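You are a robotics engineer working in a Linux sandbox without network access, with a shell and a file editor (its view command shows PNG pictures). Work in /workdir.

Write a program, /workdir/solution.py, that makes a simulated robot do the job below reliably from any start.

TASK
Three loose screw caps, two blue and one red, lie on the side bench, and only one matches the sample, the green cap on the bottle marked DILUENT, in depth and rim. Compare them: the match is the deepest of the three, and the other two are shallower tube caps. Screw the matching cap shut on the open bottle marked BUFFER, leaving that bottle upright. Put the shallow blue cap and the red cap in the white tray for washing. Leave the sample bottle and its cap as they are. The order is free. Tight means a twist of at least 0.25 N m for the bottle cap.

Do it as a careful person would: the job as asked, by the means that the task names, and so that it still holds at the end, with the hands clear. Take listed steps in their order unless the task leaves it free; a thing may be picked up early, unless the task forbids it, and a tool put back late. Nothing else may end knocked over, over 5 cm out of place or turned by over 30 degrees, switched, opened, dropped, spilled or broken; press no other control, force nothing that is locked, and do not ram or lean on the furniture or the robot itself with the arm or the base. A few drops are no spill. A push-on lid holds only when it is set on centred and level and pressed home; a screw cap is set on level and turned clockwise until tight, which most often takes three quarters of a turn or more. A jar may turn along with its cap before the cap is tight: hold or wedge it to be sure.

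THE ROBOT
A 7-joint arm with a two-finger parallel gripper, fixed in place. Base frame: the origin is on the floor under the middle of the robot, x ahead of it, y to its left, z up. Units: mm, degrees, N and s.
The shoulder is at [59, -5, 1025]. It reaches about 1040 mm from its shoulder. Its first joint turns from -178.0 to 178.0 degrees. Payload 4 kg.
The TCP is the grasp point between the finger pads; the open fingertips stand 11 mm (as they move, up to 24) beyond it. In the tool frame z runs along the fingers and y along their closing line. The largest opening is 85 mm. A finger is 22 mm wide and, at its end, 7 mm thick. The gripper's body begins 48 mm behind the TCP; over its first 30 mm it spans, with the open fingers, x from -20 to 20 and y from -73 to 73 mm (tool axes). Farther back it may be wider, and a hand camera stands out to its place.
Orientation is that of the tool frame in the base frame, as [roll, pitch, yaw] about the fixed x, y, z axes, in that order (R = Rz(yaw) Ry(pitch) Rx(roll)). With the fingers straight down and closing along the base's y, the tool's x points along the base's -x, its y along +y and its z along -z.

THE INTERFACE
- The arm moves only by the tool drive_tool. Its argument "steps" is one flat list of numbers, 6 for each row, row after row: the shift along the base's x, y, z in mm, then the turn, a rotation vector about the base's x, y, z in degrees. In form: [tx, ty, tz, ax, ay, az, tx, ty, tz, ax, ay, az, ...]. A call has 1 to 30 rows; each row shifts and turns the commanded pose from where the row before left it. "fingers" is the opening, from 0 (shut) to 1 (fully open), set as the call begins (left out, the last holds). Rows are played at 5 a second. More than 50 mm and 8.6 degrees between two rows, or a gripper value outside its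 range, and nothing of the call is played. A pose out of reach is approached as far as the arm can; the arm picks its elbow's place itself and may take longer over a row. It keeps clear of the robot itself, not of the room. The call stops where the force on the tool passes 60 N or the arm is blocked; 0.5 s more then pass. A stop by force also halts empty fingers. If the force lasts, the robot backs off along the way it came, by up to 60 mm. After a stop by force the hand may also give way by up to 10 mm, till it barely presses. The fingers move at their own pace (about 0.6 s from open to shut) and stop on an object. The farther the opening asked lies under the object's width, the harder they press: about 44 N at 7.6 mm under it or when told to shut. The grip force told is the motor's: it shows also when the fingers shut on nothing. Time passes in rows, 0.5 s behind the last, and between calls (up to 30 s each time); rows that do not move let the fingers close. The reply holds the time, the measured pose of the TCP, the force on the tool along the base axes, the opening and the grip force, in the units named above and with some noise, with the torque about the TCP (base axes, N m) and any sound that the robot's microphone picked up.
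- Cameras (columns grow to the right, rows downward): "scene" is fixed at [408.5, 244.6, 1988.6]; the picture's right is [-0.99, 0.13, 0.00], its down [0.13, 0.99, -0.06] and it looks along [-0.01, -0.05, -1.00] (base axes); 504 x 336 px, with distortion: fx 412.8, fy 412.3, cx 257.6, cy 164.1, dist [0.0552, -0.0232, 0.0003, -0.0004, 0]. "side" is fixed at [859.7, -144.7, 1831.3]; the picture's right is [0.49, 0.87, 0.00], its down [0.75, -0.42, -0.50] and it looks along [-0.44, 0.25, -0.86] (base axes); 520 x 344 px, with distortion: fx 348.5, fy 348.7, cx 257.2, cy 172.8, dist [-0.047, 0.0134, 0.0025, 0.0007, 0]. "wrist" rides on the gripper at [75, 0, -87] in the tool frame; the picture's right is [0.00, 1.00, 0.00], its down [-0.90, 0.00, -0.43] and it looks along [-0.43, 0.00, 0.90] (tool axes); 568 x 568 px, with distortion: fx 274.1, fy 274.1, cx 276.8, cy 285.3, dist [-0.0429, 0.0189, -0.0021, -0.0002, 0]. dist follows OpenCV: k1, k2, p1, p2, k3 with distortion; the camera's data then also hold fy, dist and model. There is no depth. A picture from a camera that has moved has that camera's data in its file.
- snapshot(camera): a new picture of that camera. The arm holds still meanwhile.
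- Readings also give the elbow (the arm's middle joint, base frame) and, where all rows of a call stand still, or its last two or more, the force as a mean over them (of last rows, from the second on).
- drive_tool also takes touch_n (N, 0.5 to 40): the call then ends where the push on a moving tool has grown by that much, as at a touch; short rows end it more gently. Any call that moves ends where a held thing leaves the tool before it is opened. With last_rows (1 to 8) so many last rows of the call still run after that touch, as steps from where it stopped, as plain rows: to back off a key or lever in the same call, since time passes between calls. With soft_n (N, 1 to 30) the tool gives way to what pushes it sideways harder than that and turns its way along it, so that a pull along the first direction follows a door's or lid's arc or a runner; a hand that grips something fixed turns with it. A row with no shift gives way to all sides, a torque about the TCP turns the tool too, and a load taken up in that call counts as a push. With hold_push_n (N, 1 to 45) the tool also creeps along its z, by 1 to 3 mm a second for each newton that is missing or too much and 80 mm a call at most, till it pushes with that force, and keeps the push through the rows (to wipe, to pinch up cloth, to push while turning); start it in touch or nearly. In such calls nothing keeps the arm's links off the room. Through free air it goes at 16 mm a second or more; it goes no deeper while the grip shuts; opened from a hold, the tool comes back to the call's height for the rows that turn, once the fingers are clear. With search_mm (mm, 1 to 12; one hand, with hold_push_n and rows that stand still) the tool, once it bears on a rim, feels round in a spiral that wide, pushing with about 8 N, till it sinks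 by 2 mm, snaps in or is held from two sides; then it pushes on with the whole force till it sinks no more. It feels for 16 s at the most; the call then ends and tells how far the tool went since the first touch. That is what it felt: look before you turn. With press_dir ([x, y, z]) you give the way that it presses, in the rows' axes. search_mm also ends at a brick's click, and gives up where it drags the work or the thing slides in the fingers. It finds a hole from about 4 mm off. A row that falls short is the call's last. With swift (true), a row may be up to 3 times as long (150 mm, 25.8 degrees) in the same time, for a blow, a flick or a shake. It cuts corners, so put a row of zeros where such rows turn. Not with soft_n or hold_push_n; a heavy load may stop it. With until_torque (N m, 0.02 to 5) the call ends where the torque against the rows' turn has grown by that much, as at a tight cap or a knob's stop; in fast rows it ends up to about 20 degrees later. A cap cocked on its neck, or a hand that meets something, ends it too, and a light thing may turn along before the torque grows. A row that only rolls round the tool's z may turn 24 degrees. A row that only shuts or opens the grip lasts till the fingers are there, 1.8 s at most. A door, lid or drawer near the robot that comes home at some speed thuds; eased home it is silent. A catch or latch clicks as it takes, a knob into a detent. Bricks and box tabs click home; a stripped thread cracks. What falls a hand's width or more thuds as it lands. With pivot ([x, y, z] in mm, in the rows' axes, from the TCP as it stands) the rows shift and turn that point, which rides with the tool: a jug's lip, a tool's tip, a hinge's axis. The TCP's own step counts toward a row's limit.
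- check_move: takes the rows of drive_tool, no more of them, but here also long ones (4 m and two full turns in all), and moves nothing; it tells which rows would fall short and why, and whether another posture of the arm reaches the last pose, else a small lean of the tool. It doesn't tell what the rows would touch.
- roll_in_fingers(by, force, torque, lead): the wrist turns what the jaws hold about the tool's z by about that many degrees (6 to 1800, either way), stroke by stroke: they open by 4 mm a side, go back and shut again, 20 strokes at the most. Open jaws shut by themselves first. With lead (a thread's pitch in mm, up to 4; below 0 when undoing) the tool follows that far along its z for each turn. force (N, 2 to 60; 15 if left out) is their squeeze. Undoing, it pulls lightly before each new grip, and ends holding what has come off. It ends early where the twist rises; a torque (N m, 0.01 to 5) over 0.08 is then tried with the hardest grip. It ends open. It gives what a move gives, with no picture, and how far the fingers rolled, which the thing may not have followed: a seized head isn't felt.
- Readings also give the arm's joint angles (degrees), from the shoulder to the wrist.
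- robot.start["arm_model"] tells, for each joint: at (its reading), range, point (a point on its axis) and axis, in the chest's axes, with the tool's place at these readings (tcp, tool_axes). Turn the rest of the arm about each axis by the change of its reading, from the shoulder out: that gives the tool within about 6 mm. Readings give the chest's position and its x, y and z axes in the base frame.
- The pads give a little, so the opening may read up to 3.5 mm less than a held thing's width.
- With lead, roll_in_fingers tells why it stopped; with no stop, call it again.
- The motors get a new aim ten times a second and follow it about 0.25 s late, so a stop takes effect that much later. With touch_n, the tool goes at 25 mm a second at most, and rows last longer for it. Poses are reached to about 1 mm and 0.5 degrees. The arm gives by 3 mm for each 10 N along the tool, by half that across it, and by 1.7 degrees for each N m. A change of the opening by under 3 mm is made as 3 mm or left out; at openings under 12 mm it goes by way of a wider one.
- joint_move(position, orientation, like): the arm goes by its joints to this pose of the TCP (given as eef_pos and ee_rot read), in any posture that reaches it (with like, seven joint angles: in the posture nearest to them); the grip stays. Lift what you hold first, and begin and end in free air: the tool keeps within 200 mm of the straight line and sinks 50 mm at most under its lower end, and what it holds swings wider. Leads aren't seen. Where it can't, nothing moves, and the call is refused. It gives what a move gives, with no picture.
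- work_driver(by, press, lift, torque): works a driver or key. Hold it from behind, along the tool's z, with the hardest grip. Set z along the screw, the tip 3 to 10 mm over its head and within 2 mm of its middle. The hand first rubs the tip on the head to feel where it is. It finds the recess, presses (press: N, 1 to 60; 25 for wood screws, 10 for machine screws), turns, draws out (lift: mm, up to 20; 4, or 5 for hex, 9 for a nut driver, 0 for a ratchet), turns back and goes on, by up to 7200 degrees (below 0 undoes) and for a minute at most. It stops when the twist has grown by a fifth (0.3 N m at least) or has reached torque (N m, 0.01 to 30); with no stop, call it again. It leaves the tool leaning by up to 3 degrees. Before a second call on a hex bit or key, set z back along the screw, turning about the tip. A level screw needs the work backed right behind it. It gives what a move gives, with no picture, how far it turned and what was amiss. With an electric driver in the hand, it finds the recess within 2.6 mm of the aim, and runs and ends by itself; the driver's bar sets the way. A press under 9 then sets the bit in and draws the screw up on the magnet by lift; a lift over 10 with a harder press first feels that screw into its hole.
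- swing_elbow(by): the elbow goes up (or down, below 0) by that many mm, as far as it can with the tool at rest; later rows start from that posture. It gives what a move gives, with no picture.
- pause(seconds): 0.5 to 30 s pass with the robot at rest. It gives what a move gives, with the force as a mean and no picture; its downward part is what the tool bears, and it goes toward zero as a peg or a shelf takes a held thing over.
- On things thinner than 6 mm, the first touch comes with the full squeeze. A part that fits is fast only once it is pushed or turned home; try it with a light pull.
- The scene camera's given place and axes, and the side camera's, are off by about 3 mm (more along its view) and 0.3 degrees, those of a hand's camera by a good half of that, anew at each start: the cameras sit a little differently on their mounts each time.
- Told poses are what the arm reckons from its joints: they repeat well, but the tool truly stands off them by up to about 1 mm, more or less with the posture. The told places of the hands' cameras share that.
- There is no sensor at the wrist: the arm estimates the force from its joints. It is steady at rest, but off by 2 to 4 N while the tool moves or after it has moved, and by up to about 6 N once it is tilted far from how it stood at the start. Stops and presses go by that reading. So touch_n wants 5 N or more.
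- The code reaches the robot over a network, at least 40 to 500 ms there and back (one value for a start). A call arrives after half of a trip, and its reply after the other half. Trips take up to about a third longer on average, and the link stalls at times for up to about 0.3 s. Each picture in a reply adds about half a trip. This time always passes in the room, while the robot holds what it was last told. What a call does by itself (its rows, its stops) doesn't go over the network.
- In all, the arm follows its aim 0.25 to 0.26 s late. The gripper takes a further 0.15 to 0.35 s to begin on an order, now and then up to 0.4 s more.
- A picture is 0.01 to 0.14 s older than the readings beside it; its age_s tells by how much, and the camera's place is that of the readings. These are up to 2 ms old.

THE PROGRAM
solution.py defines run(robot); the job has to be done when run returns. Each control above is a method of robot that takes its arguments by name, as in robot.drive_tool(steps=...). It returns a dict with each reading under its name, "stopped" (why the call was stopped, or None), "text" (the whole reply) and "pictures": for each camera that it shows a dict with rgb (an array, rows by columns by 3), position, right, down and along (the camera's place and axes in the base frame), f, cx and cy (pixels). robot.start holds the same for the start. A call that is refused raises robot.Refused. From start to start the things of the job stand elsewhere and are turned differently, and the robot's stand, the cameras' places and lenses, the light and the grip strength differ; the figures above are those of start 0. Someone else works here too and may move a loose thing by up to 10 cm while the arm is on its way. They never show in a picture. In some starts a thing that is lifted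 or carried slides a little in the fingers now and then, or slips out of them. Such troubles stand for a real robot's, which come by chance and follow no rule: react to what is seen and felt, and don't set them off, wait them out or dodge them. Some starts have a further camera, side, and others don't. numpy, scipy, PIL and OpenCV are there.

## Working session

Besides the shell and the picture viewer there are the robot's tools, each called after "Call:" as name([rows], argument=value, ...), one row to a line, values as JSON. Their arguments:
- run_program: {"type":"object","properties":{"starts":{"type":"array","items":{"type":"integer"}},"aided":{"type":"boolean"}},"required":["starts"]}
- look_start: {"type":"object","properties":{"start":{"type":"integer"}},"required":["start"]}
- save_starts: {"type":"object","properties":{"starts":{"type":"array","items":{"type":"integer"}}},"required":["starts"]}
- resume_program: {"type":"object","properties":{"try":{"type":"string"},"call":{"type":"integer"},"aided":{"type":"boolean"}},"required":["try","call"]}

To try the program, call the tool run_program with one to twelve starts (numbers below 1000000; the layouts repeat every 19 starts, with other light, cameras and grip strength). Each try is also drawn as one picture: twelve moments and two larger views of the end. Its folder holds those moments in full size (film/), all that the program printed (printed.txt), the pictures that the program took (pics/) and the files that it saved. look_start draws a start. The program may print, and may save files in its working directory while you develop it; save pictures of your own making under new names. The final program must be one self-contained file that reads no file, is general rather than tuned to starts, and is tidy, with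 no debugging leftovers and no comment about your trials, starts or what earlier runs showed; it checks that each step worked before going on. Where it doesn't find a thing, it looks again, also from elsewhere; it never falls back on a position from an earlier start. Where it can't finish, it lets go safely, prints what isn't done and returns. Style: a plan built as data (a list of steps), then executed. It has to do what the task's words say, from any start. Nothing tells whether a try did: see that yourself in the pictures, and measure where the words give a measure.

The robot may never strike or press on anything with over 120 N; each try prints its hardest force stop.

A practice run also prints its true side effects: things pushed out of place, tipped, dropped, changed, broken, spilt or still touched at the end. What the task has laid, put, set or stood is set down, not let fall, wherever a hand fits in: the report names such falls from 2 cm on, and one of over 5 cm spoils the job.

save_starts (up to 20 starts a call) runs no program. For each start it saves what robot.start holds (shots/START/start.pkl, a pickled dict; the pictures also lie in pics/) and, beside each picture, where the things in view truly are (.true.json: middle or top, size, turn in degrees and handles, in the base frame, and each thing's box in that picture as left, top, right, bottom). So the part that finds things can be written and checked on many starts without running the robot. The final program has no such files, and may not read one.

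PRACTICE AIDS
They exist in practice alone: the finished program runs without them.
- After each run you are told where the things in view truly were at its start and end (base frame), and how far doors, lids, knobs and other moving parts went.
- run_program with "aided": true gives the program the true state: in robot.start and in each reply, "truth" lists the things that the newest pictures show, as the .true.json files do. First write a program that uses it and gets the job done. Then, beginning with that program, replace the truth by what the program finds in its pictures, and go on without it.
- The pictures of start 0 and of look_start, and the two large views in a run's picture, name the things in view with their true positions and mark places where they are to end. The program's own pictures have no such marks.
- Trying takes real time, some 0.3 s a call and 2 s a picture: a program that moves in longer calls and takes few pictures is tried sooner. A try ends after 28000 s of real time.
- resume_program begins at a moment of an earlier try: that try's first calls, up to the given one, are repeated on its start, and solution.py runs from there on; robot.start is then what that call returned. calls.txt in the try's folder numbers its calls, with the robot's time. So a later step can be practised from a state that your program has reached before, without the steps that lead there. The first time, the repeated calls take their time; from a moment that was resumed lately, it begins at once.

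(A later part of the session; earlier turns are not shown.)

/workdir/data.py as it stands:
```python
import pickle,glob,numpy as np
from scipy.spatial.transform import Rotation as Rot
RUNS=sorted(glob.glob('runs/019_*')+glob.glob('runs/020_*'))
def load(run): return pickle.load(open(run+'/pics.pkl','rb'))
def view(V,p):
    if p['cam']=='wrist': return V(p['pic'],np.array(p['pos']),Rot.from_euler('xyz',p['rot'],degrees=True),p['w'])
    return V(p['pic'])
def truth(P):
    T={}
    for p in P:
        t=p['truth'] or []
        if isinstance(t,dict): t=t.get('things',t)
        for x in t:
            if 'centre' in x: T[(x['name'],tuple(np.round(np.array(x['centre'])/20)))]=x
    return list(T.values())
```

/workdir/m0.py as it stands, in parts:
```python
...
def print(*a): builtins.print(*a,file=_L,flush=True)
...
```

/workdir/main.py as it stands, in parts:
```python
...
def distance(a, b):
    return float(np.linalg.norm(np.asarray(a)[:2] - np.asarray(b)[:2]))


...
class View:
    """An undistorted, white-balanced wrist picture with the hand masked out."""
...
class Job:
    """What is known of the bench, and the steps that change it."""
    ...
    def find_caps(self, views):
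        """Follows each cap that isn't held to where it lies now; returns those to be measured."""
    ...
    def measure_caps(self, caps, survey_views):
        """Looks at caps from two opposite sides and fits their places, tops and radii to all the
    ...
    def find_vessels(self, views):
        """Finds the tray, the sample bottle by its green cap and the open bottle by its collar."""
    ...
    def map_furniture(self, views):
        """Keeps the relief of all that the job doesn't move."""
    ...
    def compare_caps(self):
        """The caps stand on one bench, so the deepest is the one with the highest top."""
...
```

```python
        spin = 0 if lean > 3 else self.freest_spin(position, CAP_OPENING)
        self.travel(cap.xy, spin)
        arm.set_opening(CAP_OPENING)
        for height in (65, 22):
            cap.xy = self.sight_cap(self.look(), cap)
            position = pose()[0]
            arm.go(position + [0, 0, height], spin, lean, within=0.9 if height < 30 else 2.5, guarded=True)
        arm.go(position + [0, 0, 3], spin, lean, guarded=True)

        tips = tip_reach(CAP_OPENING)
        if not arm.feel_down(support + tips - 8) or arm.position[2] > support + tips + 7:
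            raise Trouble(f"the fingertips did not find the bench beside a {cap.colour} cap")
        if lean == 0 and abs(cap.top - cap.depth - self.bench) < 2:
            self.felt_above_seen = arm.position[2] - tips - self.bench
        support = arm.position[2] - tips
        arm.go([*position[:2], support + tips + 5.5], spin, lean, within=1.2)
        arm.set_opening(0)
        self.held, cap.place = cap, "hand"
        self.grip_height, self.picked_at = arm.position[2] - support, (arm.position, spin, lean)
        self.check_grip()
        arm.rise_to(self.felt(TRAVEL_HEIGHT))
        self.check_grip()

    def held_offset(self, view):
        """How far the held cap seems to sit ahead of the fingers' middle, by the far edge of its top,
        and how much of that each mm would explain that it had slid up in the fingers."""
        cap, front = self.held, view.rotation.apply([1, 0, 0])[:2]
        top = view.position[2] - self.grip_height + cap.depth - self.felt_above_seen
        edge = view.hit(cap_outline(view, cap.colour, view.position[:2], top), top) - view.position[:2]
        ahead, aside = edge @ front, edge @ [-front[1], front[0]]
        far = (ahead < 0) & (np.abs(aside) < 9)
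        if far.sum() < 3:
            return 0.0, 1.0
        offset = float(np.median(ahead[far] + np.sqrt(cap.radius ** 2 - aside[far] ** 2)))
        return offset, ((view.eye[:2] - view.position[:2]) @ front + cap.radius - offset) / (view.eye[2] - top)

    def release(self, opening, place):
        cap, self.held = self.held, None
        self.arm.set_opening(opening)
        cap.place = place
        self.arm.rise_to(self.felt(TRAVEL_HEIGHT))

    def put_back(self):
        """Sets a held cap down where it was picked up."""
        if self.held:
            position, spin, lean = self.picked_at
            self.travel(position[:2], spin)
            self.arm.go(position + [0, 0, 12], spin, lean, guarded=True)
            self.arm.feel_down(position[2] - 8)
            self.release(CAP_OPENING, "bench")

    def tray_slot(self):
        """A free half of the tray and a spin that keeps the fingers across it."""
        others = [cap.xy for cap in self.caps.values() if cap.place == "tray"]
        obstacles, options = self.obstacles(self.tray.xy), []
        obstacles = obstacles[obstacles[:, 2] > self.bench + TRAY_HEIGHT + 8]
        for side, half_turn in itertools.product((-24, 24), (0, 180)):
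            xy = self.tray.xy + side * unit(self.tray.angle)
            yaw = self.tray.angle + half_turn
            spin = wrap(yaw - self.arm.bearing(xy))
            if abs(spin) <= SPIN_LIMIT:
                taken = sum(max(0.0, 45 - distance(xy, other)) for other in others)
                room = hand_crowding(obstacles, np.array([*xy, self.bench + 28]), yaw, 43)
                options.append((100 * taken + room + 0.001 * abs(spin), xy, spin))
        return min(options, key=lambda option: option[0])[1:]

    def put_in_tray(self, name):
        arm, cap = self.arm, self.caps[name]
        if self.tray is None:
            raise Trouble("the tray was not found")
        self.pick_up(cap)

        _, spin = self.tray_slot()
        view = self.look_from_side(self.tray.xy, spin)
        score, xy, angle = find_tray([view], self.bench + TRAY_HEIGHT, self.tray.xy, 100, 1.0,
                                     self.tray.angle + np.arange(-6, 6.1))
        if score < 0.5 or distance(xy, self.tray.xy) > 12:
            raise Trouble("the tray is not where it was")
        self.tray = Tray(xy, angle)

        slot, spin = self.tray_slot()
        offset, _ = self.held_offset(view)
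        xy = slot - offset / 2 * unit(arm.bearing(slot) + spin)
        on_floor = self.felt(TRAY_FLOOR) + self.grip_height
        self.travel(xy, spin)
        arm.go([*xy, on_floor + TRAY_HEIGHT + 12], spin, guarded=True)
        arm.go([*xy, on_floor + 9], spin, guarded=True)
        self.check_grip()
        if not arm.feel_down(on_floor - 12) or arm.position[2] > on_floor + 8:
            raise Trouble("the cap did not come down on the tray's floor")
        self.release(arm.opening + 7, "tray")

        cap.xy, cap.top = slot, self.bench + TRAY_FLOOR + cap.depth
        cap.xy = self.sight_cap(self.look_from_side(slot, spin), cap)

    # ------------------------------------------------------------------ the bottle

    def carry_bottle(self, goal):
        """Carries the bottle by its neck, or its cap, just clear of the bench."""
        arm, start = self.arm, self.bottle
        neck = self.felt(127)
        lean = max(self.grasp_pose(np.array([*xy, neck]), 17)[1] for xy in (start, goal))

        def pose(xy, ahead=17):
            point = np.array([*xy, neck])
            return point - ahead * arm.orientation(point, 0, lean).apply([0, 0, 1])

        arm.set_opening(60)
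        self.travel(pose(start, 60)[:2], 0)
        arm.go(pose(start, 60), 0, lean)
        arm.go(pose(start), 0, lean, within=1.2, guarded=True)
        arm.set_opening(0)
        try:
            if not 22 < arm.opening < 41:
                raise Trouble("the fingers did not close on the bottle's neck")
            arm.go(pose(start) + [0, 0, 10], 0, lean, step=2)
            arm.go(pose(goal) + [0, 0, 10], 0, lean, step=8, guarded=True)
        finally:
            if arm.opening > 20:
                arm.feel_down(pose(goal)[2] - 8)
            arm.set_opening(60)
            arm.rise_to(self.felt(TRAVEL_HEIGHT))
        self.note_bottle(goal)
        self.sight_bottle()

    def fetch_bottle(self):
        """Brings the bottle to free bench within the upright hand's reach."""
        arm = self.arm
        self.put_back()
        self.sight_bottle()
        obstacles = self.obstacles(self.bottle, self.bottle)
        bench_area = cv2.convexHull(np.float32(self.standing_places))
        goals = [arm.foot + (UPRIGHT_REACH - nearer) * unit(arm.bearing(self.bottle) + aside)
                 for nearer in range(15, 120, 20) for aside in range(-20, 21, 2)]
        goals = [xy for xy in goals if cv2.pointPolygonTest(bench_area, tuple(map(float, xy)), True) > -10]
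        if not goals:
            raise Trouble("no place for the bottle is known within reach")

        def cost(xy):
            room = crowding(np.linalg.norm(obstacles[:, :2] - xy, axis=1) - 55)
            return path_crowding(obstacles, self.bottle, xy) + 0.2 * room + 0.02 * distance(xy, self.bottle)

        if self.bottle_home is None:
            self.bottle_home = self.bottle
        self.carry_bottle(min(goals, key=cost))

    def return_bottle(self):
        self.sight_bottle()
        if distance(self.bottle, self.bottle_home) > 15:
            self.carry_bottle(self.bottle_home)
        self.bottle_home = None

    def reach_bottle(self):
        if self.bottle is None:
            raise Trouble("the bottle was not found")
        if self.arm.radius(self.bottle) > UPRIGHT_REACH:
            self.fetch_bottle()

    def seat_cap(self):
        """Lowers the held cap over the neck and returns its offset from the TCP. Landing on the rim
        tells how far the cap has slid in the fingers, and so where to try next."""
        arm, front = self.arm, unit(self.arm.bearing(self.bottle) + SPIN_LIMIT)
        side = np.array([-front[1], front[0]])
        on_rim, seated = (self.felt(height) + self.grip_height for height in (RIM_HEIGHT, SEAT_HEIGHT))
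        self.travel(self.bottle, SPIN_LIMIT)
        seeming, slope = self.held_offset(self.look())
        slid = -seeming * slope / (1 + slope ** 2) if abs(seeming) > 2 else 0.0
        for ahead, aside in [(0, 0), (0, 0), (2.5, 0), (-2.5, 0), (0, 2.2), (0, -2.2), (5, 0), (-5, 0)]:
            offset = (seeming + slope * slid + ahead) * front + aside * side
            arm.rise_to(on_rim - slid + 8)
            arm.go([*self.bottle - offset, on_rim - slid + 8], SPIN_LIMIT, within=0.6, guarded=True)
            touched = arm.feel_down(seated - slid - 9)
            self.check_grip()
            if not touched:
                raise Trouble("the cap did not meet the bottle")
            if arm.position[2] < seated - slid + 4:
                return self.bottle - arm.position[:2]
            slid = on_rim - arm.position[2]
        raise Trouble("the cap did not go over the neck")

    def screw_on(self):
        """Sets the matching cap on the bottle and runs it down the thread with the fingers."""
        arm, cap = self.arm, self.caps["matching"]
        self.reach_bottle()
        self.pick_up(cap)
        self.sight_bottle()
        pivot = [*map(float, self.seat_cap()), 0]
        turn = [0, 0, -THREAD_PITCH * 7.7 / 360, 0, 0, -7.7]
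        try:
            if not arm.drive([[0, 0, -3, 0, 0, 0]] * 2 + [turn] * 28, pivot=pivot):
                arm.drive([turn] * 8, pivot=[*map(float, self.bottle - arm.position[:2]), 0])
            arm.drive([[0, 0, 3, 0, 0, 0]] * 2)
        finally:
            self.release(CAP_OPENING, "bottle")
        cap.xy, cap.top = self.bottle, self.bench + CAPPED_HEIGHT

    def twist_stroke(self, calls, force=None):
        """Turns the hand clockwise, and returns the twists that its lag behind the turn shows."""
        arm, first_yaw, twists = self.arm, self.arm.yaw, []
        for call in range(1, calls + 1):
            arm.palm_rows(sink=arm.missing_push(force) / 2 if force else 0, turn=-9)
            twists.append(wrap(arm.yaw - first_yaw + 9 * call) / WRIST_GIVE)
        return twists

    def tighten(self):
        """Twists the cap under the palm. The push wedges the bottle against the bench, so that it
        turns along only once the cap is tight."""
        arm, calls = self.arm, 6
        if self.caps["matching"].place != "bottle":
            raise Trouble("the cap is not on the bottle")
        self.reach_bottle()
        self.sight_bottle()
        arm.set_opening(FULL_OPENING)
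        on_cap = self.felt(CAPPED_HEIGHT) - PALM_DEPTH
        spin = self.freest_spin(np.array([*self.bottle, on_cap]), FULL_OPENING, sweep=9 * calls)
        self.travel(self.bottle, spin + 27)
        idle = np.mean(self.twist_stroke(3))
        arm.go([*self.bottle, on_cap + 16], spin, within=1.0, guarded=True)
        if not arm.feel_down(on_cap - 6) or arm.position[2] > on_cap + 7:
            raise Trouble("the palm did not come down on a seated cap")
        try:
            arm.push(PRESS_FORCE)
            twist = np.median(self.twist_stroke(calls, PRESS_FORCE)[-3:]) - idle
            down = arm.position[2] < on_cap + 2
        finally:
            arm.push(0)
            arm.go([*self.bottle, on_cap + 16], step=10)
            arm.rise_to(self.felt(TRAVEL_HEIGHT))
        if twist < TIGHT_TWIST or not down:
            raise Trouble(f"the cap is not yet down and tight (twist {twist:.2f} N m)")
        print(f"The cap took a twist of about {twist:.2f} N m.")
        self.tight = True

    # ------------------------------------------------------------------ recovering

    def recover(self):
        """Backs off and looks over the whole bench again."""
        if self.held and not 25 < self.arm.opening < 41:
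            self.held.xy, self.held.place, self.held = self.arm.position[:2], "unknown", None
        if not self.held and self.arm.opening < 25:
            self.arm.set_opening(43)
        self.survey()


# ---------------------------------------------------------------------------------- the plan

@dataclass
class Step:
    name: str
    action: Callable
    done: Callable


PLAN = [
    Step("compare the three caps", Job.compare_caps, lambda job: job.compared),
    Step("put the red cap in the tray", lambda job: job.put_in_tray("red"),
         lambda job: job.caps["red"].place == "tray"),
    Step("put the shallow blue cap in the tray", lambda job: job.put_in_tray("shallow"),
         lambda job: job.caps["shallow"].place == "tray"),
    Step("screw the matching cap on the bottle", Job.screw_on, lambda job: job.caps["matching"].place == "bottle"),
    Step("tighten the cap", Job.tighten, lambda job: job.tight),
    Step("stand the bottle back in its place", Job.return_bottle, lambda job: job.bottle_home is None),
]


def attempt(job, name, action):
    try:
        action(job)
        return True
    except (Trouble, job.robot.Refused) as trouble:
        print(f"Trying to {name}: {trouble}.")
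        return False


def look_over(job):
    return any(attempt(job, "look over the bench", Job.recover) for _ in range(3))


def run(robot):
    job = Job(robot)
    look_over(job)
    for _ in range(2):
        for step in PLAN:
            for _ in range(TRIES):
                if not step.done(job) and not attempt(job, step.name, step.action):
                    look_over(job)
            attempt(job, "set the cap down", Job.put_back)
        look_over(job)
        undone = [step.name for step in PLAN if not step.done(job)]
        if not undone:
            break
    print("Not done: " + "; ".join(undone) + "." if undone else "Done.")
```

```text
New file created successfully at /workdir/main.py
```

```bash
cd /workdir; cat > spy.py <<'EOF'


# ---- development wrapper
import pickle as _pk, sys as _sys, time as _time, traceback as _tb
_run=run
def run(robot):
    log=[]; jobs=[]
    init=Job.__init__
    def keep(self,r): init(self,r); jobs.append(self)
    Job.__init__=keep
    class Spy:
        start=robot.start; Refused=robot.Refused
        def __getattr__(s,name):
            def call(**k):
                f=_sys._getframe(1); st=[]
                while f and f.f_code.co_name!='run': st.append(f.f_code.co_name); f=f.f_back
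                r=getattr(robot,name)(**k); j=jobs[0]
                know=dict(caps={n:(None if c.xy is None else np.round(c.xy,1).tolist(),c.top,c.radius,c.skirt,c.place) for n,c in j.caps.items()},bottle=j.bottle,tray=j.tray and (j.tray.xy,j.tray.angle),bench=j.bench,felt=j.felt_above_seen,mount=j.mount,grip=j.grip_height)
                log.append(dict(name=name,args=k,reply=dict(r),stack=st[::-1],know=know)); return r
            return call
    try: _run(Spy())
    finally: _pk.dump((dict(robot.start),log),open('log.pkl','wb'))
EOF
cat > t10.py <<'EOF'
import main as m, numpy as np, pickle, time, types
from data import *
class FA:
    def __init__(s,p): s.position=np.array(p['pos']); s.rotation=Rot.from_euler('xyz',p['rot'],degrees=True); s.opening=p['w']
for run in RUNS:
    P=load(run); T=truth(P); t0=time.time()
    st=pickle.load(open('shots/0/start.pkl','rb')); st['pictures']['scene']=[p for p in P if p['cam']=='scene'][0]['pic']
    job=m.Job(types.SimpleNamespace(start=st))
    V=[m.View(p['pic'],FA(p)) for p in P if p['tag']=='survey']
    close=[p for p in P if p['tag'][:4]=='cap_']
    def travel(xy,spin):
        L=[p for p in close if m.distance(p['pos'],xy)<30]; job._p=L[0] if spin<0 else L[-1]
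    job.travel=travel; job.look=lambda:m.View(job._p['pic'],FA(job._p))
    caps=job.find_caps(V); t1=time.time(); job.measure_caps(caps,V); t2=time.time(); job.find_vessels(V); t3=time.time(); job.map_furniture(V); t4=time.time(); job.compare_caps()
    def err(xy,names): return min((np.round(xy-t['centre'][:2],1) for t in T if t['name'] in names),key=np.linalg.norm)
    print(run[5:],'bench %.1f'%job.bench,*[f"{n[0]}{err(c.xy,['bottle cap'] if n=='matching' else ['tall tube cap'])} {c.top-job.bench:.1f} r{c.radius:.1f} s{c.skirt:.1f}" for n,c in job.caps.items()],'B',err(job.bottle,['buffer bottle']),'T',err(job.tray.xy,['reagent reservoir']),'S',job.sample is not None and err(job.sample,['diluent bottle']),len(job.relief),np.round([t1-t0,t2-t1,t3-t2,t4-t3],1))
EOF
python t10.py
```

```text
019_start17 bench 897.9 r[0.3 0.4] 12.5 r17.9 s3.5 s[0.7 0.3] 11.7 r18.1 s1.2 m[0.3 0.3] 15.8 r17.4 s0.3 B [ 0.5 -0.1] T [ 1.1 -1.1] S [-5.5 -4.1] 5645 [1.9 1.  2.4 1.3]
019_start3 bench 897.2 r[ 0.4 -0. ] 12.4 r18.0 s2.9 s[ 0.2 -0.5] 11.4 r18.2 s0.5 m[0.1 0.3] 16.2 r17.4 s0.8 B [1.2 0.7] T [ 0.1 -1.4] S [ 1.7 -6.3] 6062 [1.9 1.  2.2 1.3]
019_start6 bench 899.9 r[0.7 1.5] 12.5 r18.0 s4.1 s[0.8 1.3] 11.7 r18.0 s1.8 m[1.5 0.8] 15.8 r17.4 s1.0 B [0.8 0.4] T [1.4 0.5] S False 4650 [1.9 0.9 2.3 1.3]
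020_start19 bench 900.7 r[-0.9  0.5] 12.5 r17.9 s4.6 s[-0.8  0.3] 12.0 r18.2 s2.3 m[-0.9  0.8] 15.5 r17.5 s0.8 B [ 0.6 -1. ] T [-1.5 -1.1] S [-2.9 -1. ] 5080 [1.9 0.9 2.2 1.3]
020_start20 bench 902.3 r[-0.8 -0.6] 12.4 r17.9 s3.3 s[-0.9 -0.6] 12.3 r18.0 s1.6 m[ 0.4 -0.2] 15.2 r17.3 s0.0 B [ 1.  -1.4] T [ 0.7 -1.8] S [-4.  -0.9] 6342 [2.1 1.5 2.5 1.5]
020_start21 bench 900.1 r[0.3 0.8] 12.4 r18.0 s3.9 s[0.5 0.6] 11.8 r18.2 s2.0 m[0.2 0.9] 15.8 r17.3 s1.3 B [0.1 1.4] T [ 0.5 -1.3] S [-1.4  1.4] 5131 [2.2 1.  2.6 1.4]
020_start23 bench 899.1 r[ 0.9 -0.7] 12.5 r18.0 s3.3 s[ 0.7 -1.2] 11.6 r18.2 s1.1 m[ 0.6 -0.1] 15.9 r17.5 s0.3 B [0.2 1.1] T [ 1.2 -0.7] S [ 2.2 -2.9] 4749 [2.1 0.9 2.5 1.5]
020_start24 bench 901.7 r[-1.2 -0.6] 12.1 r18.0 s4.3 s[-1.2 -0.8] 12.0 r18.0 s2.8 m[-1.2 -0.3] 16.0 r17.2 s2.6 B [-1.2 -0.5] T [-1.  -1.1] S [-3.7 -0.5] 5465 [2.2 0.8 2.6 1.4]
020_start26 bench 899.4 r[0.3 1.1] 12.7 r18.0 s3.5 s[0.3 0.7] 11.5 r18.3 s0.6 m[1.1 0.5] 15.7 r17.5 s0.0 B [1.3 2.3] T [0.9 0.2] S [-1.2 -0.2] 6939 [2.2 1.7 2.6 1.5]
020_start27 bench 902.1 r[-1.  -0.8] 12.1 r18.0 s3.1 s[-0.8 -0.9] 12.2 r18.0 s1.5 m[-1.  -0.4] 15.8 r17.2 s0.8 B [-1.6 -1.3] T [-0.5 -1.1] S [-1.6 -1.3] 5013 [2.2 1.  2.6 1.4]
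020_start28 bench 899.4 r[-1.2 -0.1] 12.5 r18.0 s3.5 s[-1.3  0.8] 11.6 r18.3 s0.9 m[-0.2  0.2] 16.0 r17.4 s0.6 B [-0.6  0.3] T [-0.3 -1.2] S [-0.6  1.3] 6229 [2.1 1.  2.5 1.5]
```

```bash
cd /workdir; cat main.py spy.py > solution.py; df -h . | tail -1
```

```text
/dev/vda        252G  2.7G   79G   4% /
```

Call:
run_program(starts=[9,6], aided=true)

```text
start 9: the program ran to its end; ended at 696 s after 346 calls; force stops 0; side effects: none; picture: runs/023_start9/film.png
truly, at the start (base frame, mm): buffer bottle middle [442.0, 292.0, 966.0], turned 4.0 degrees; tall tube cap middle [559.0, -64.0, 906.0], turned -135.0 degrees; reagent reservoir middle [283.0, 249.0, 921.0], turned 32.0 degrees; tall tube cap middle [559.0, 50.0, 906.0], turned -135.0 degrees; diluent bottle middle [707.0, 31.0, 966.0], turned -125.0 degrees; stirrer plate heat dial middle [515.0, 183.0, 950.0], turned to 270.0 degrees (shut 270.0, open 0.0); tall tube middle [392.0, 371.0, 959.0], turned -135.0 degrees; bottle cap middle [445.0, 78.0, 908.0], turned -135.0 degrees; stirrer plate stir dial middle [579.0, 119.0, 950.0], turned to 0.0 degrees (shut 0.0, open 180.0); tall tube stand middle [353.0, 410.0, 925.0], turned -135.0 degrees; tall tube middle [315.0, 449.0, 959.0], turned -135.0 degrees; stirrer plate middle [647.0, 251.0, 950.0], turned -45.0 degrees; bottle cap middle [707.0, 31.0, 1028.0], turned -125.0 degrees; conical flask middle [502.0, 474.0, 972.0], turned -45.0 degrees
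truly, at the end (base frame, mm): buffer bottle middle [447.0, 291.0, 966.0], turned -148.0 degrees; tall tube cap middle [308.0, 263.0, 910.0], turned -96.0 degrees; reagent reservoir middle [283.0, 249.0, 921.0], turned 32.0 degrees; tall tube cap middle [265.0, 236.0, 910.0], turned -12.0 degrees; diluent bottle middle [707.0, 31.0, 966.0], turned -125.0 degrees; bench cleaner bottle trigger middle [185.0, 608.0, 1080.0], turned to -0.0 degrees (shut 0.0, open 20.0); bench cleaner bottle middle [198.0, 580.0, 1012.0], turned -65.0 degrees; sponge middle [120.0, 403.0, 916.0]; tall tube middle [315.0, 449.0, 959.0], turned -135.0 degrees; tall tube stand middle [353.0, 410.0, 925.0], turned -135.0 degrees; bench cloth middle [-28.0, 577.0, 901.0], its own corners [[-32.0, 720.0, 901.0], [-169.0, 578.0, 901.0], [-26.0, 440.0, 901.0], [111.0, 583.0, 901.0]], 100% lying open; tall tube middle [392.0, 371.0, 959.0], turned -135.0 degrees; bottle cap middle [447.0, 291.0, 1029.0], turned -109.0 degrees; rubber stamp middle [49.0, 728.0, 939.0], turned -45.0 degrees; measuring cylinder middle [445.0, 615.0, 1025.0], turned -45.0 degrees
truly, parts that move: stirrer plate heat dial turns from 270 (shut) to 0 (open) degrees: 270 at the start, 270 to 270 on the way, 270 at the end; stirrer plate stir dial turns from 0 (shut) to 180 (open) degrees: 0 at the start, 0 to 0 on the way, 0 at the end; lab balance tare button slides from 0 (shut) to 2 (open) mm: -0 at the start, -0 to -0 on the way, -0 at the end; bench cleaner bottle trigger turns from 0 (shut) to 20 (open) degrees: -0 at the start, -0 to -0 on the way, -0 at the end
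Trying to tighten the cap: the cap is not yet down and tight (twist 0.22 N m).
Trying to tighten the cap: the cap is not yet down and tight (twist 0.14 N m).
Trying to tighten the cap: the cap is not yet down and tight (twist -0.10 N m).
Trying to look over the bench: a blue cap is no longer where it was seen.
The cap took a twist of about 0.27 N m.
Done.

start 6: the program ran to its end; ended at 493 s after 251 calls; force stops 0; side effects: none; picture: runs/023_start6/film.png
truly, at the start (base frame, mm): buffer bottle middle [591.0, 508.0, 966.0], turned -147.0 degrees; tall tube cap middle [665.0, 113.0, 906.0], turned -135.0 degrees; reagent reservoir middle [347.0, 527.0, 921.0], turned -150.0 degrees; tall tube cap middle [665.0, 226.0, 906.0], turned -135.0 degrees; diluent bottle middle [963.0, 246.0, 966.0], turned 16.0 degrees; bottle cap middle [551.0, 255.0, 908.0], turned -135.0 degrees; stirrer plate heat dial middle [621.0, 360.0, 950.0], turned to 270.0 degrees (shut 270.0, open 0.0); stirrer plate stir dial middle [685.0, 296.0, 950.0], turned to 0.0 degrees (shut 0.0, open 180.0)
truly, at the end (base frame, mm): buffer bottle middle [590.0, 508.0, 966.0], turned 144.0 degrees; tall tube cap middle [368.0, 539.0, 910.0], turned -116.0 degrees; reagent reservoir middle [347.0, 527.0, 921.0], turned -150.0 degrees; tall tube cap middle [327.0, 514.0, 910.0], turned -155.0 degrees; diluent bottle middle [963.0, 246.0, 966.0], turned 16.0 degrees; sponge middle [226.0, 580.0, 916.0]; bench cleaner bottle trigger middle [291.0, 784.0, 1080.0], turned to -0.0 degrees (shut 0.0, open 20.0); bench cloth middle [78.0, 753.0, 901.0], its own corners [[74.0, 897.0, 901.0], [-63.0, 754.0, 901.0], [80.0, 617.0, 901.0], [217.0, 759.0, 901.0]],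 100% lying open; bench cleaner bottle middle [304.0, 757.0, 1012.0], turned -65.0 degrees
truly, parts that move: stirrer plate heat dial turns from 270 (shut) to 0 (open) degrees: 270 at the start, 270 to 270 on the way, 270 at the end; stirrer plate stir dial turns from 0 (shut) to 180 (open) degrees: 0 at the start, 0 to 0 on the way, 0 at the end; bench cleaner bottle trigger turns from 0 (shut) to 20 (open) degrees: -0 at the start, -0 to -0 on the way, -0 at the end; lab balance tare button slides from 0 (shut) to 2 (open) mm: -0 at the start, -0 to -0 on the way, -0 at the end
uld be.
The cap took a twist of about 0.37 N m.
Trying to screw the matching cap on the bottle: the bottle was not found.
Trying to look over the bench: it found no way there; nothing moved.
Trying to look over the bench: it found no way there; nothing moved.
Trying to look over the bench: it found no way there; nothing moved.
Trying to screw the matching cap on the bottle: the bottle was not found.
Trying to look over the bench: it found no way there; nothing moved.
Trying to look over the bench: it found no way there; nothing moved.
Trying to look over the bench: it found no way there; nothing moved.
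Trying to screw the matching cap on the bottle: the bottle was not found.
Trying to look over the bench: it found no way there; nothing moved.
Trying to look over the bench: it found no way there; nothing moved.
Trying to look over the bench: it found no way there; nothing moved.
Trying to screw the matching cap on the bottle: the bottle was not found.
Trying to look over the bench: it found no way there; nothing moved.
Trying to look over the bench: it found no way there; nothing moved.
Trying to look over the bench: it found no way there; nothing moved.
Trying to tighten the cap: the cap is not on the bottle.
Trying to look over the bench: it found no way there; nothing moved.
Trying to look over the bench: it found no way there; nothing moved.
Trying to look over the bench: it found no way there; nothing moved.
Trying to tighten the cap: the cap is not on the bottle.
Trying to look over the bench: it found no way there; nothing moved.
Trying to look over the bench: it found no way there; nothing moved.
Trying to look over the bench: it found no way there; nothing moved.
Trying to tighten the cap: the cap is not on the bottle.
Trying to look over the bench: it found no way there; nothing moved.
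Trying to look over the bench: it found no way there; nothing moved.
Trying to look over the bench: it found no way there; nothing moved.
Trying to tighten the cap: the cap is not on the bottle.
Trying to look over the bench: it found no way there; nothing moved.
Trying to look over the bench: it found no way there; nothing moved.
Trying to look over the bench: it found no way there; nothing moved.
Trying to look over the bench: it found no way there; nothing moved.
Trying to look over the bench: it found no way there; nothing moved.
Trying to look over the bench: it found no way there; nothing moved.
Not done: screw the matching cap on the bottle; tighten the cap.
```

```bash
cd /workdir; cat > an.py <<'EOF'
import pickle,sys,numpy as np,itertools
def load(run): return pickle.load(open(f'runs/{run}/log.pkl','rb'))
def things(r):
    t=r.get('truth') or []
    return t.get('things',t) if isinstance(t,dict) else t
def line(i,e):
    r=e['reply']; s='>'.join(x for x in e['stack'] if x not in('attempt','<lambda>','<genexpr>','look_over','call','drive'))[-52:]
    if e['name']=='snapshot':
        T=[t for t in things(r) if t['name'] in('buffer bottle','bottle cap')]
        b=[t for t in T if t['name']=='buffer bottle']; ex=''
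        if b and len(T)>1:
            b=b[0]; c=min((t for t in T if t['name']=='bottle cap'),key=lambda t:np.linalg.norm(np.array(t['centre'])-b['centre']))
            ex=f"B{b['centre']} y{b['yaw']} t{b['tilt']} C{c['centre']} t{c['tilt']} rel {(c['yaw']-b['yaw'])%360}"
        return f'{i} {s} {ex}'
    return f"{i} {s} {r['eef_pos']} {r['ee_rot']} F{r['ft_force']} Mz{r['moment'][2]} w{r['grip_width']} {'STOP' if r['stopped'] else ''}"
if __name__=='__main__':
    st,L=load(sys.argv[1])
    if len(sys.argv)==2:
        for k,g in itertools.groupby(enumerate(L),key=lambda x:[s for s in x[1]['stack'] if s not in('attempt','<lambda>','<genexpr>','look_over')][0]):
            g=list(g); print(k,g[0][0],g[-1][0],end='; ')
    else:
        for i in range(int(sys.argv[2]),min(len(L),int(sys.argv[3])+1)):
            if len(sys.argv)<5 or any(w in L[i]['stack'] for w in sys.argv[4:]): print(line(i,L[i]))
EOF
python an.py 023_start9; echo; python an.py 023_start6; echo; head -5 runs/023_start6/printed.txt
```

```text
recover 0 34; put_in_tray 35 82; screw_on 83 109; tighten 110 137; recover 138 160; tighten 161 188; recover 189 211; tighten 212 241; recover 242 291; tighten 292 322; recover 323 345; 
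recover 0 34; put_in_tray 35 82; screw_on 83 101; recover 102 123; screw_on 124 149; tighten 150 181; return_bottle 182 200; recover 201 223; 
Trying to screw the matching cap on the bottle: the open bottle is not where it should be.
The cap took a twist of about 0.37 N m.
Trying to screw the matching cap on the bottle: the bottle was not found.
Trying to look over the bench: it found no way there; nothing moved.
Trying to look over the bench: it found no way there; nothing moved.
```

```bash
cd /workdir; python an.py 023_start9 95 137; for a in "161 188" "212 241" "292 322"; do python an.py 023_start9 $a twist_stroke look | cut -c1-150; done
```

```text
95 screw_on>sight_bottle>look_from_side>travel>go [412.0, 331.6, 1085.1] [179.9, 0.0, -46.8] F[-0.4, 0.7, -0.9] Mz0.11 w34.0 
96 screw_on>sight_bottle>look_from_side>look B[442.0, 292.0, 966.0] y4.0 t0 C[411.0, 332.0, 1072.0] t0 rel 155.0
97 screw_on>sight_bottle>look_from_side>travel>go [472.1, 250.4, 1085.5] [-179.9, -0.1, 121.2] F[-1.5, 1.2, -0.8] Mz0.07 w33.6 
98 screw_on>sight_bottle>look_from_side>look B[442.0, 292.0, 966.0] y4.0 t0 C[471.0, 252.0, 1077.0] t0 rel 323.0
99 screw_on>seat_cap>travel>go>untwist [472.0, 250.3, 1086.2] [179.9, 0.1, 121.1] F[-1.8, 3.0, -0.8] Mz0.05 w33.6 
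100 screw_on>seat_cap>travel>go [442.9, 291.1, 1084.6] [-179.9, 0.0, 177.4] F[-0.2, 0.8, -0.7] Mz0.09 w33.6 
101 screw_on>seat_cap>look B[442.0, 292.0, 966.0] y4.0 t0 C[442.0, 292.0, 1076.0] t0 rel 19.0
102 screw_on>seat_cap>go [438.1, 292.1, 1062.3] [-179.9, 0.0, 177.8] F[-1.0, 1.2, 0.1] Mz0.2 w33.6 
103 screw_on>seat_cap>feel_down [439.0, 292.5, 1045.4] [-179.9, 0.0, 177.7] F[-2.3, 1.8, 0.0] Mz0.04 w33.6 STOP
104 screw_on>seat_cap>feel_down [439.1, 292.4, 1045.4] [-179.9, 0.0, 177.7] F[-1.4, 0.3, -0.7] Mz0.02 w33.6 STOP
105 screw_on [445.2, 288.8, 1036.0] [-179.7, -0.2, -37.9] F[-3.6, 1.1, -4.5] Mz0.01 w33.6 
106 screw_on [442.0, 287.9, 1035.9] [-179.9, -0.2, -99.5] F[-1.0, 0.5, 0.1] Mz0.04 w33.6 
107 screw_on [442.0, 287.6, 1041.5] [-179.9, -0.2, -99.5] F[-0.6, 1.6, -2.2] Mz-0.01 w33.6 
108 screw_on>release>set_opening [442.1, 287.7, 1042.0] [-179.9, -0.1, -99.5] F[-1.5, 1.0, -1.5] Mz0.03 w51.7 
109 screw_on>release>rise_to>go [441.5, 287.8, 1085.4] [-179.9, -0.1, -99.5] F[-0.9, 2.8, -0.6] Mz0.07 w51.7 
110 tighten>sight_bottle>look_from_side>travel>go [412.8, 331.8, 1084.7] [179.6, 0.0, -46.7] F[-2.3, -0.3, -0.7] Mz-0.1 w51.7 
111 tighten>sight_bottle>look_from_side>look B[441.0, 288.0, 966.0] y-146.0 t0 C[441.0, 288.0, 1031.0] t0 rel 253.0
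112 tighten>sight_bottle>look_from_side>travel>go [473.4, 252.4, 1085.2] [-180.0, 0.2, 121.1] F[-1.6, 1.5, -1.8] Mz0.08 w52.1 
113 tighten>sight_bottle>look_from_side>look B[441.0, 288.0, 966.0] y-146.0 t0 C[441.0, 288.0, 1031.0] t0 rel 253.0
114 tighten>set_opening [473.3, 252.4, 1085.0] [-179.9, 0.2, 120.9] F[-1.8, 1.6, -1.9] Mz0.08 w85.3 
115 tighten>travel>go [441.7, 287.7, 1085.0] [-179.7, -0.2, -21.9] F[-3.1, 0.8, 0.9] Mz0.21 w85.3 
116 tighten>twist_stroke>palm_rows [442.0, 287.4, 1085.1] [180.0, 0.1, -30.9] F[-2.2, 0.4, -0.8] Mz0.04 w85.3 
117 tighten>twist_stroke>palm_rows [441.4, 288.0, 1085.1] [179.7, -0.1, -40.0] F[-1.5, 1.4, -0.1] Mz-0.02 w85.3 
118 tighten>twist_stroke>palm_rows [441.9, 288.3, 1084.8] [-179.8, 0.3, -48.7] F[-1.2, 1.2, -1.4] Mz0.02 w85.3 
119 tighten>go [441.6, 287.3, 1005.1] [-180.0, -0.4, -49.1] F[-0.9, -1.1, 1.0] Mz0.13 w85.3 
120 tighten>feel_down [441.7, 287.7, 991.8] [-179.6, -0.3, -49.1] F[-2.1, -1.0, 0.0] Mz0.02 w85.3 STOP
121 tighten>feel_down [441.6, 287.6, 991.8] [179.7, -0.3, -49.1] F[0.9, -0.3, 0.8] Mz-0.03 w85.3 STOP
122 tighten>push>palm_rows [442.6, 288.4, 991.4] [-179.3, 0.2, -49.1] F[-2.7, 0.8, 16.2] Mz0.03 w85.3 
123 tighten>push>palm_rows [443.1, 288.5, 991.1] [-179.1, 0.0, -49.0] F[-5.3, -0.6, 32.8] Mz-0.01 w85.3 
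124 tighten>push>palm_rows [443.0, 288.6, 990.9] [-179.5, 0.2, -49.0] F[-7.1, 0.2, 45.8] Mz-0.01 w85.3 
125 tighten>push>palm_rows [443.3, 288.4, 990.8] [-179.9, -0.2, -49.3] F[-9.6, -3.1, 51.0] Mz-0.03 w85.3 
126 tighten>twist_stroke>palm_rows [443.1, 288.8, 990.7] [-179.7, 0.5, -58.1] F[-6.1, -1.4, 52.3] Mz0.14 w85.3 
127 tighten>twist_stroke>palm_rows [443.3, 288.6, 990.6] [179.8, 0.2, -67.1] F[-7.1, -2.7, 49.7] Mz0.04 w85.3 
128 tighten>twist_stroke>palm_rows [443.7, 288.9, 990.3] [179.9, 0.2, -76.1] F[-7.8, 1.4, 51.9] Mz0.23 w85.3 
129 tighten>twist_stroke>palm_rows [444.0, 289.0, 990.2] [-180.0, 0.3, -84.8] F[-8.8, 1.2, 50.7] Mz0.12 w85.3 
130 tighten>twist_stroke>palm_rows [444.2, 288.7, 990.2] [-180.0, 0.4, -93.9] F[-6.7, 0.3, 51.8] Mz-0.09 w85.3 
131 tighten>twist_stroke>palm_rows [444.2, 288.9, 990.1] [179.6, 0.4, -102.9] F[-7.3, 3.3, 51.8] Mz0.13 w85.3 
132 tighten>push>palm_rows [444.2, 287.5, 990.2] [179.7, -0.9, -103.1] F[-2.6, 3.2, 35.4] Mz0.11 w85.3 
133 tighten>push>palm_rows [443.8, 287.5, 990.5] [179.4, -0.7, -103.1] F[-1.2, 3.9, 19.0] Mz0.07 w85.3 
134 tighten>push>palm_rows [443.3, 286.1, 991.2] [179.7, -0.3, -103.3] F[-2.9, 2.8, 4.9] Mz0.13 w85.3 
135 tighten>push>palm_rows [443.1, 286.6, 991.2] [179.8, -0.2, -103.3] F[-2.6, 2.0, 2.6] Mz0.09 w85.3 
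136 tighten>go [442.2, 287.3, 1003.4] [179.7, -0.3, -103.3] F[-1.1, 1.5, -1.2] Mz0.08 w85.3 
137 tighten>rise_to>go [441.8, 287.8, 1085.0] [-179.7, 0.4, -103.3] F[-1.9, 1.3, -3.2] Mz0.07 w85.3 
162 tighten>sight_bottle>look_from_side>look B[443.0, 288.0, 966.0] y-146.0 t0 C[443.0, 288.0, 1031.0] t0 rel 199.0
164 tighten>sight_bottle>look_from_side>look B[443.0, 288.0, 966.0] y-146.0 t0 C[443.0, 288.0, 1031.0] t0 rel 199.0
167 tighten>twist_stroke>palm_rows [443.1, 287.5, 1084.4] [179.9, 0.2, 18.8] F[-1.9, 2.1, -1.0] Mz0.03 w85.3 
168 tighten>twist_stroke>palm_rows [443.5, 287.5, 1084.1] [179.8, -0.1, 9.8] F[-1.3, 1.0, 0.3] Mz0.15 w85.3 
169 tighten>twist_stroke>palm_rows [443.2, 287.7, 1084.4] [-179.7, -0.2, 0.7] F[-2.2, 0.6, -2.7] Mz0.09 w85.3 
177 tighten>twist_stroke>palm_rows [445.5, 289.2, 990.3] [-179.7, 0.4, -8.1] F[-6.2, -1.6, 49.1] Mz0.14 w85.3 
178 tighten>twist_stroke>palm_rows [446.1, 289.2, 990.2] [-179.7, 0.0, -17.1] F[-7.8, -4.2, 51.2] Mz-0.03 w85.3 
179 tighten>twist_stroke>palm_rows [445.7, 289.0, 990.1] [-179.9, 0.4, -26.0] F[-6.3, -2.2, 51.4] Mz0.21 w85.3 
180 tighten>twist_stroke>palm_rows [446.0, 288.9, 990.0] [-179.9, 0.4, -34.7] F[-6.4, -3.3, 51.4] Mz0.2 w85.3 
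181 tighten>twist_stroke>palm_rows [446.2, 288.8, 989.9] [180.0, 0.4, -43.9] F[-7.3, -1.1, 49.7] Mz0.13 w85.3 
182 tighten>twist_stroke>palm_rows [446.8, 288.8, 989.7] [-179.8, 0.2, -52.8] F[-6.4, -1.8, 51.7] Mz0.16 w85.3 
214 tighten>sight_bottle>look_from_side>look B[444.0, 289.0, 966.0] y-147.0 t0 C[444.0, 289.0, 1030.0] t0 rel 146.0
216 tighten>sight_bottle>look_from_side>look B[444.0, 289.0, 966.0] y-147.0 t0 C[444.0, 289.0, 1030.0] t0 rel 146.0
219 tighten>twist_stroke>palm_rows [444.8, 288.3, 1085.8] [-179.6, 0.1, 168.8] F[-2.9, 3.3, -0.6] Mz0.17 w85.3 
220 tighten>twist_stroke>palm_rows [445.2, 288.4, 1085.7] [179.9, 0.0, 160.0] F[-1.3, 0.3, -1.1] Mz0.21 w85.3 
221 tighten>twist_stroke>palm_rows [444.7, 289.1, 1085.5] [-180.0, -0.1, 150.8] F[-0.8, 0.5, -0.4] Mz0.12 w85.3 
229 tighten>twist_stroke>palm_rows [446.9, 290.4, 989.6] [179.7, -0.2, 142.1] F[-7.8, -3.5, 50.5] Mz0.18 w85.3 
230 tighten>twist_stroke>palm_rows [447.0, 290.3, 989.5] [179.8, -0.3, 132.8] F[-6.6, -2.3, 49.5] Mz0.2 w85.3 
231 tighten>twist_stroke>palm_rows [447.1, 290.4, 989.4] [179.8, -0.4, 124.1] F[-5.2, -2.2, 48.7] Mz0.01 w85.3 
232 tighten>twist_stroke>palm_rows [447.4, 290.1, 989.3] [180.0, 0.0, 115.0] F[-6.1, -1.4, 51.8] Mz0.04 w85.3 
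233 tighten>twist_stroke>palm_rows [447.5, 290.3, 989.2] [179.9, -0.4, 106.1] F[-5.5, -2.0, 53.4] Mz0.16 w85.3 
234 tighten>twist_stroke>palm_rows [447.4, 290.3, 989.1] [-179.7, -0.3, 97.2] F[-4.9, -1.4, 49.9] Mz0.06 w85.3 
293 tighten>sight_bottle>look_from_side>look B[446.0, 290.0, 966.0] y-148.0 t0 C[446.0, 290.0, 1030.0] t0 rel 93.0
295 tighten>sight_bottle>look_from_side>look B[446.0, 290.0, 966.0] y-148.0 t0 C[446.0, 290.0, 1030.0] t0 rel 93.0
299 tighten>twist_stroke>palm_rows [447.4, 289.6, 1085.4] [-179.9, 0.0, 59.1] F[-0.9, 1.7, -1.1] Mz0.18 w85.3 
300 tighten>twist_stroke>palm_rows [446.9, 290.3, 1085.5] [-179.9, 0.0, 49.9] F[-2.8, 0.6, -0.8] Mz0.13 w85.3 
301 tighten>twist_stroke>palm_rows [446.9, 290.1, 1085.0] [179.8, -0.2, 40.8] F[-1.1, 1.5, -0.9] Mz0.08 w85.3 
310 tighten>twist_stroke>palm_rows [448.9, 290.6, 989.0] [-179.7, 0.1, 32.2] F[-7.3, -0.7, 51.9] Mz0.03 w85.3 
311 tighten>twist_stroke>palm_rows [449.1, 290.5, 988.9] [-179.7, 0.1, 23.5] F[-6.5, -1.7, 51.3] Mz0.13 w85.3 
312 tighten>twist_stroke>palm_rows [449.2, 290.3, 988.6] [-179.7, 0.1, 14.5] F[-7.2, -3.1, 53.1] Mz0.12 w85.3 
313 tighten>twist_stroke>palm_rows [449.6, 290.2, 988.5] [-179.7, 0.1, 5.4] F[-7.5, -0.5, 51.8] Mz-0.02 w85.3 
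314 tighten>twist_stroke>palm_rows [449.7, 290.1, 988.6] [-179.8, 0.1, -3.8] F[-7.6, -1.9, 51.6] Mz0.16 w85.3 
315 tighten>twist_stroke>palm_rows [449.4, 290.3, 988.5] [-179.5, 0.6, -12.6] F[-6.2, -0.6, 50.9] Mz0.28 w85.3 
```

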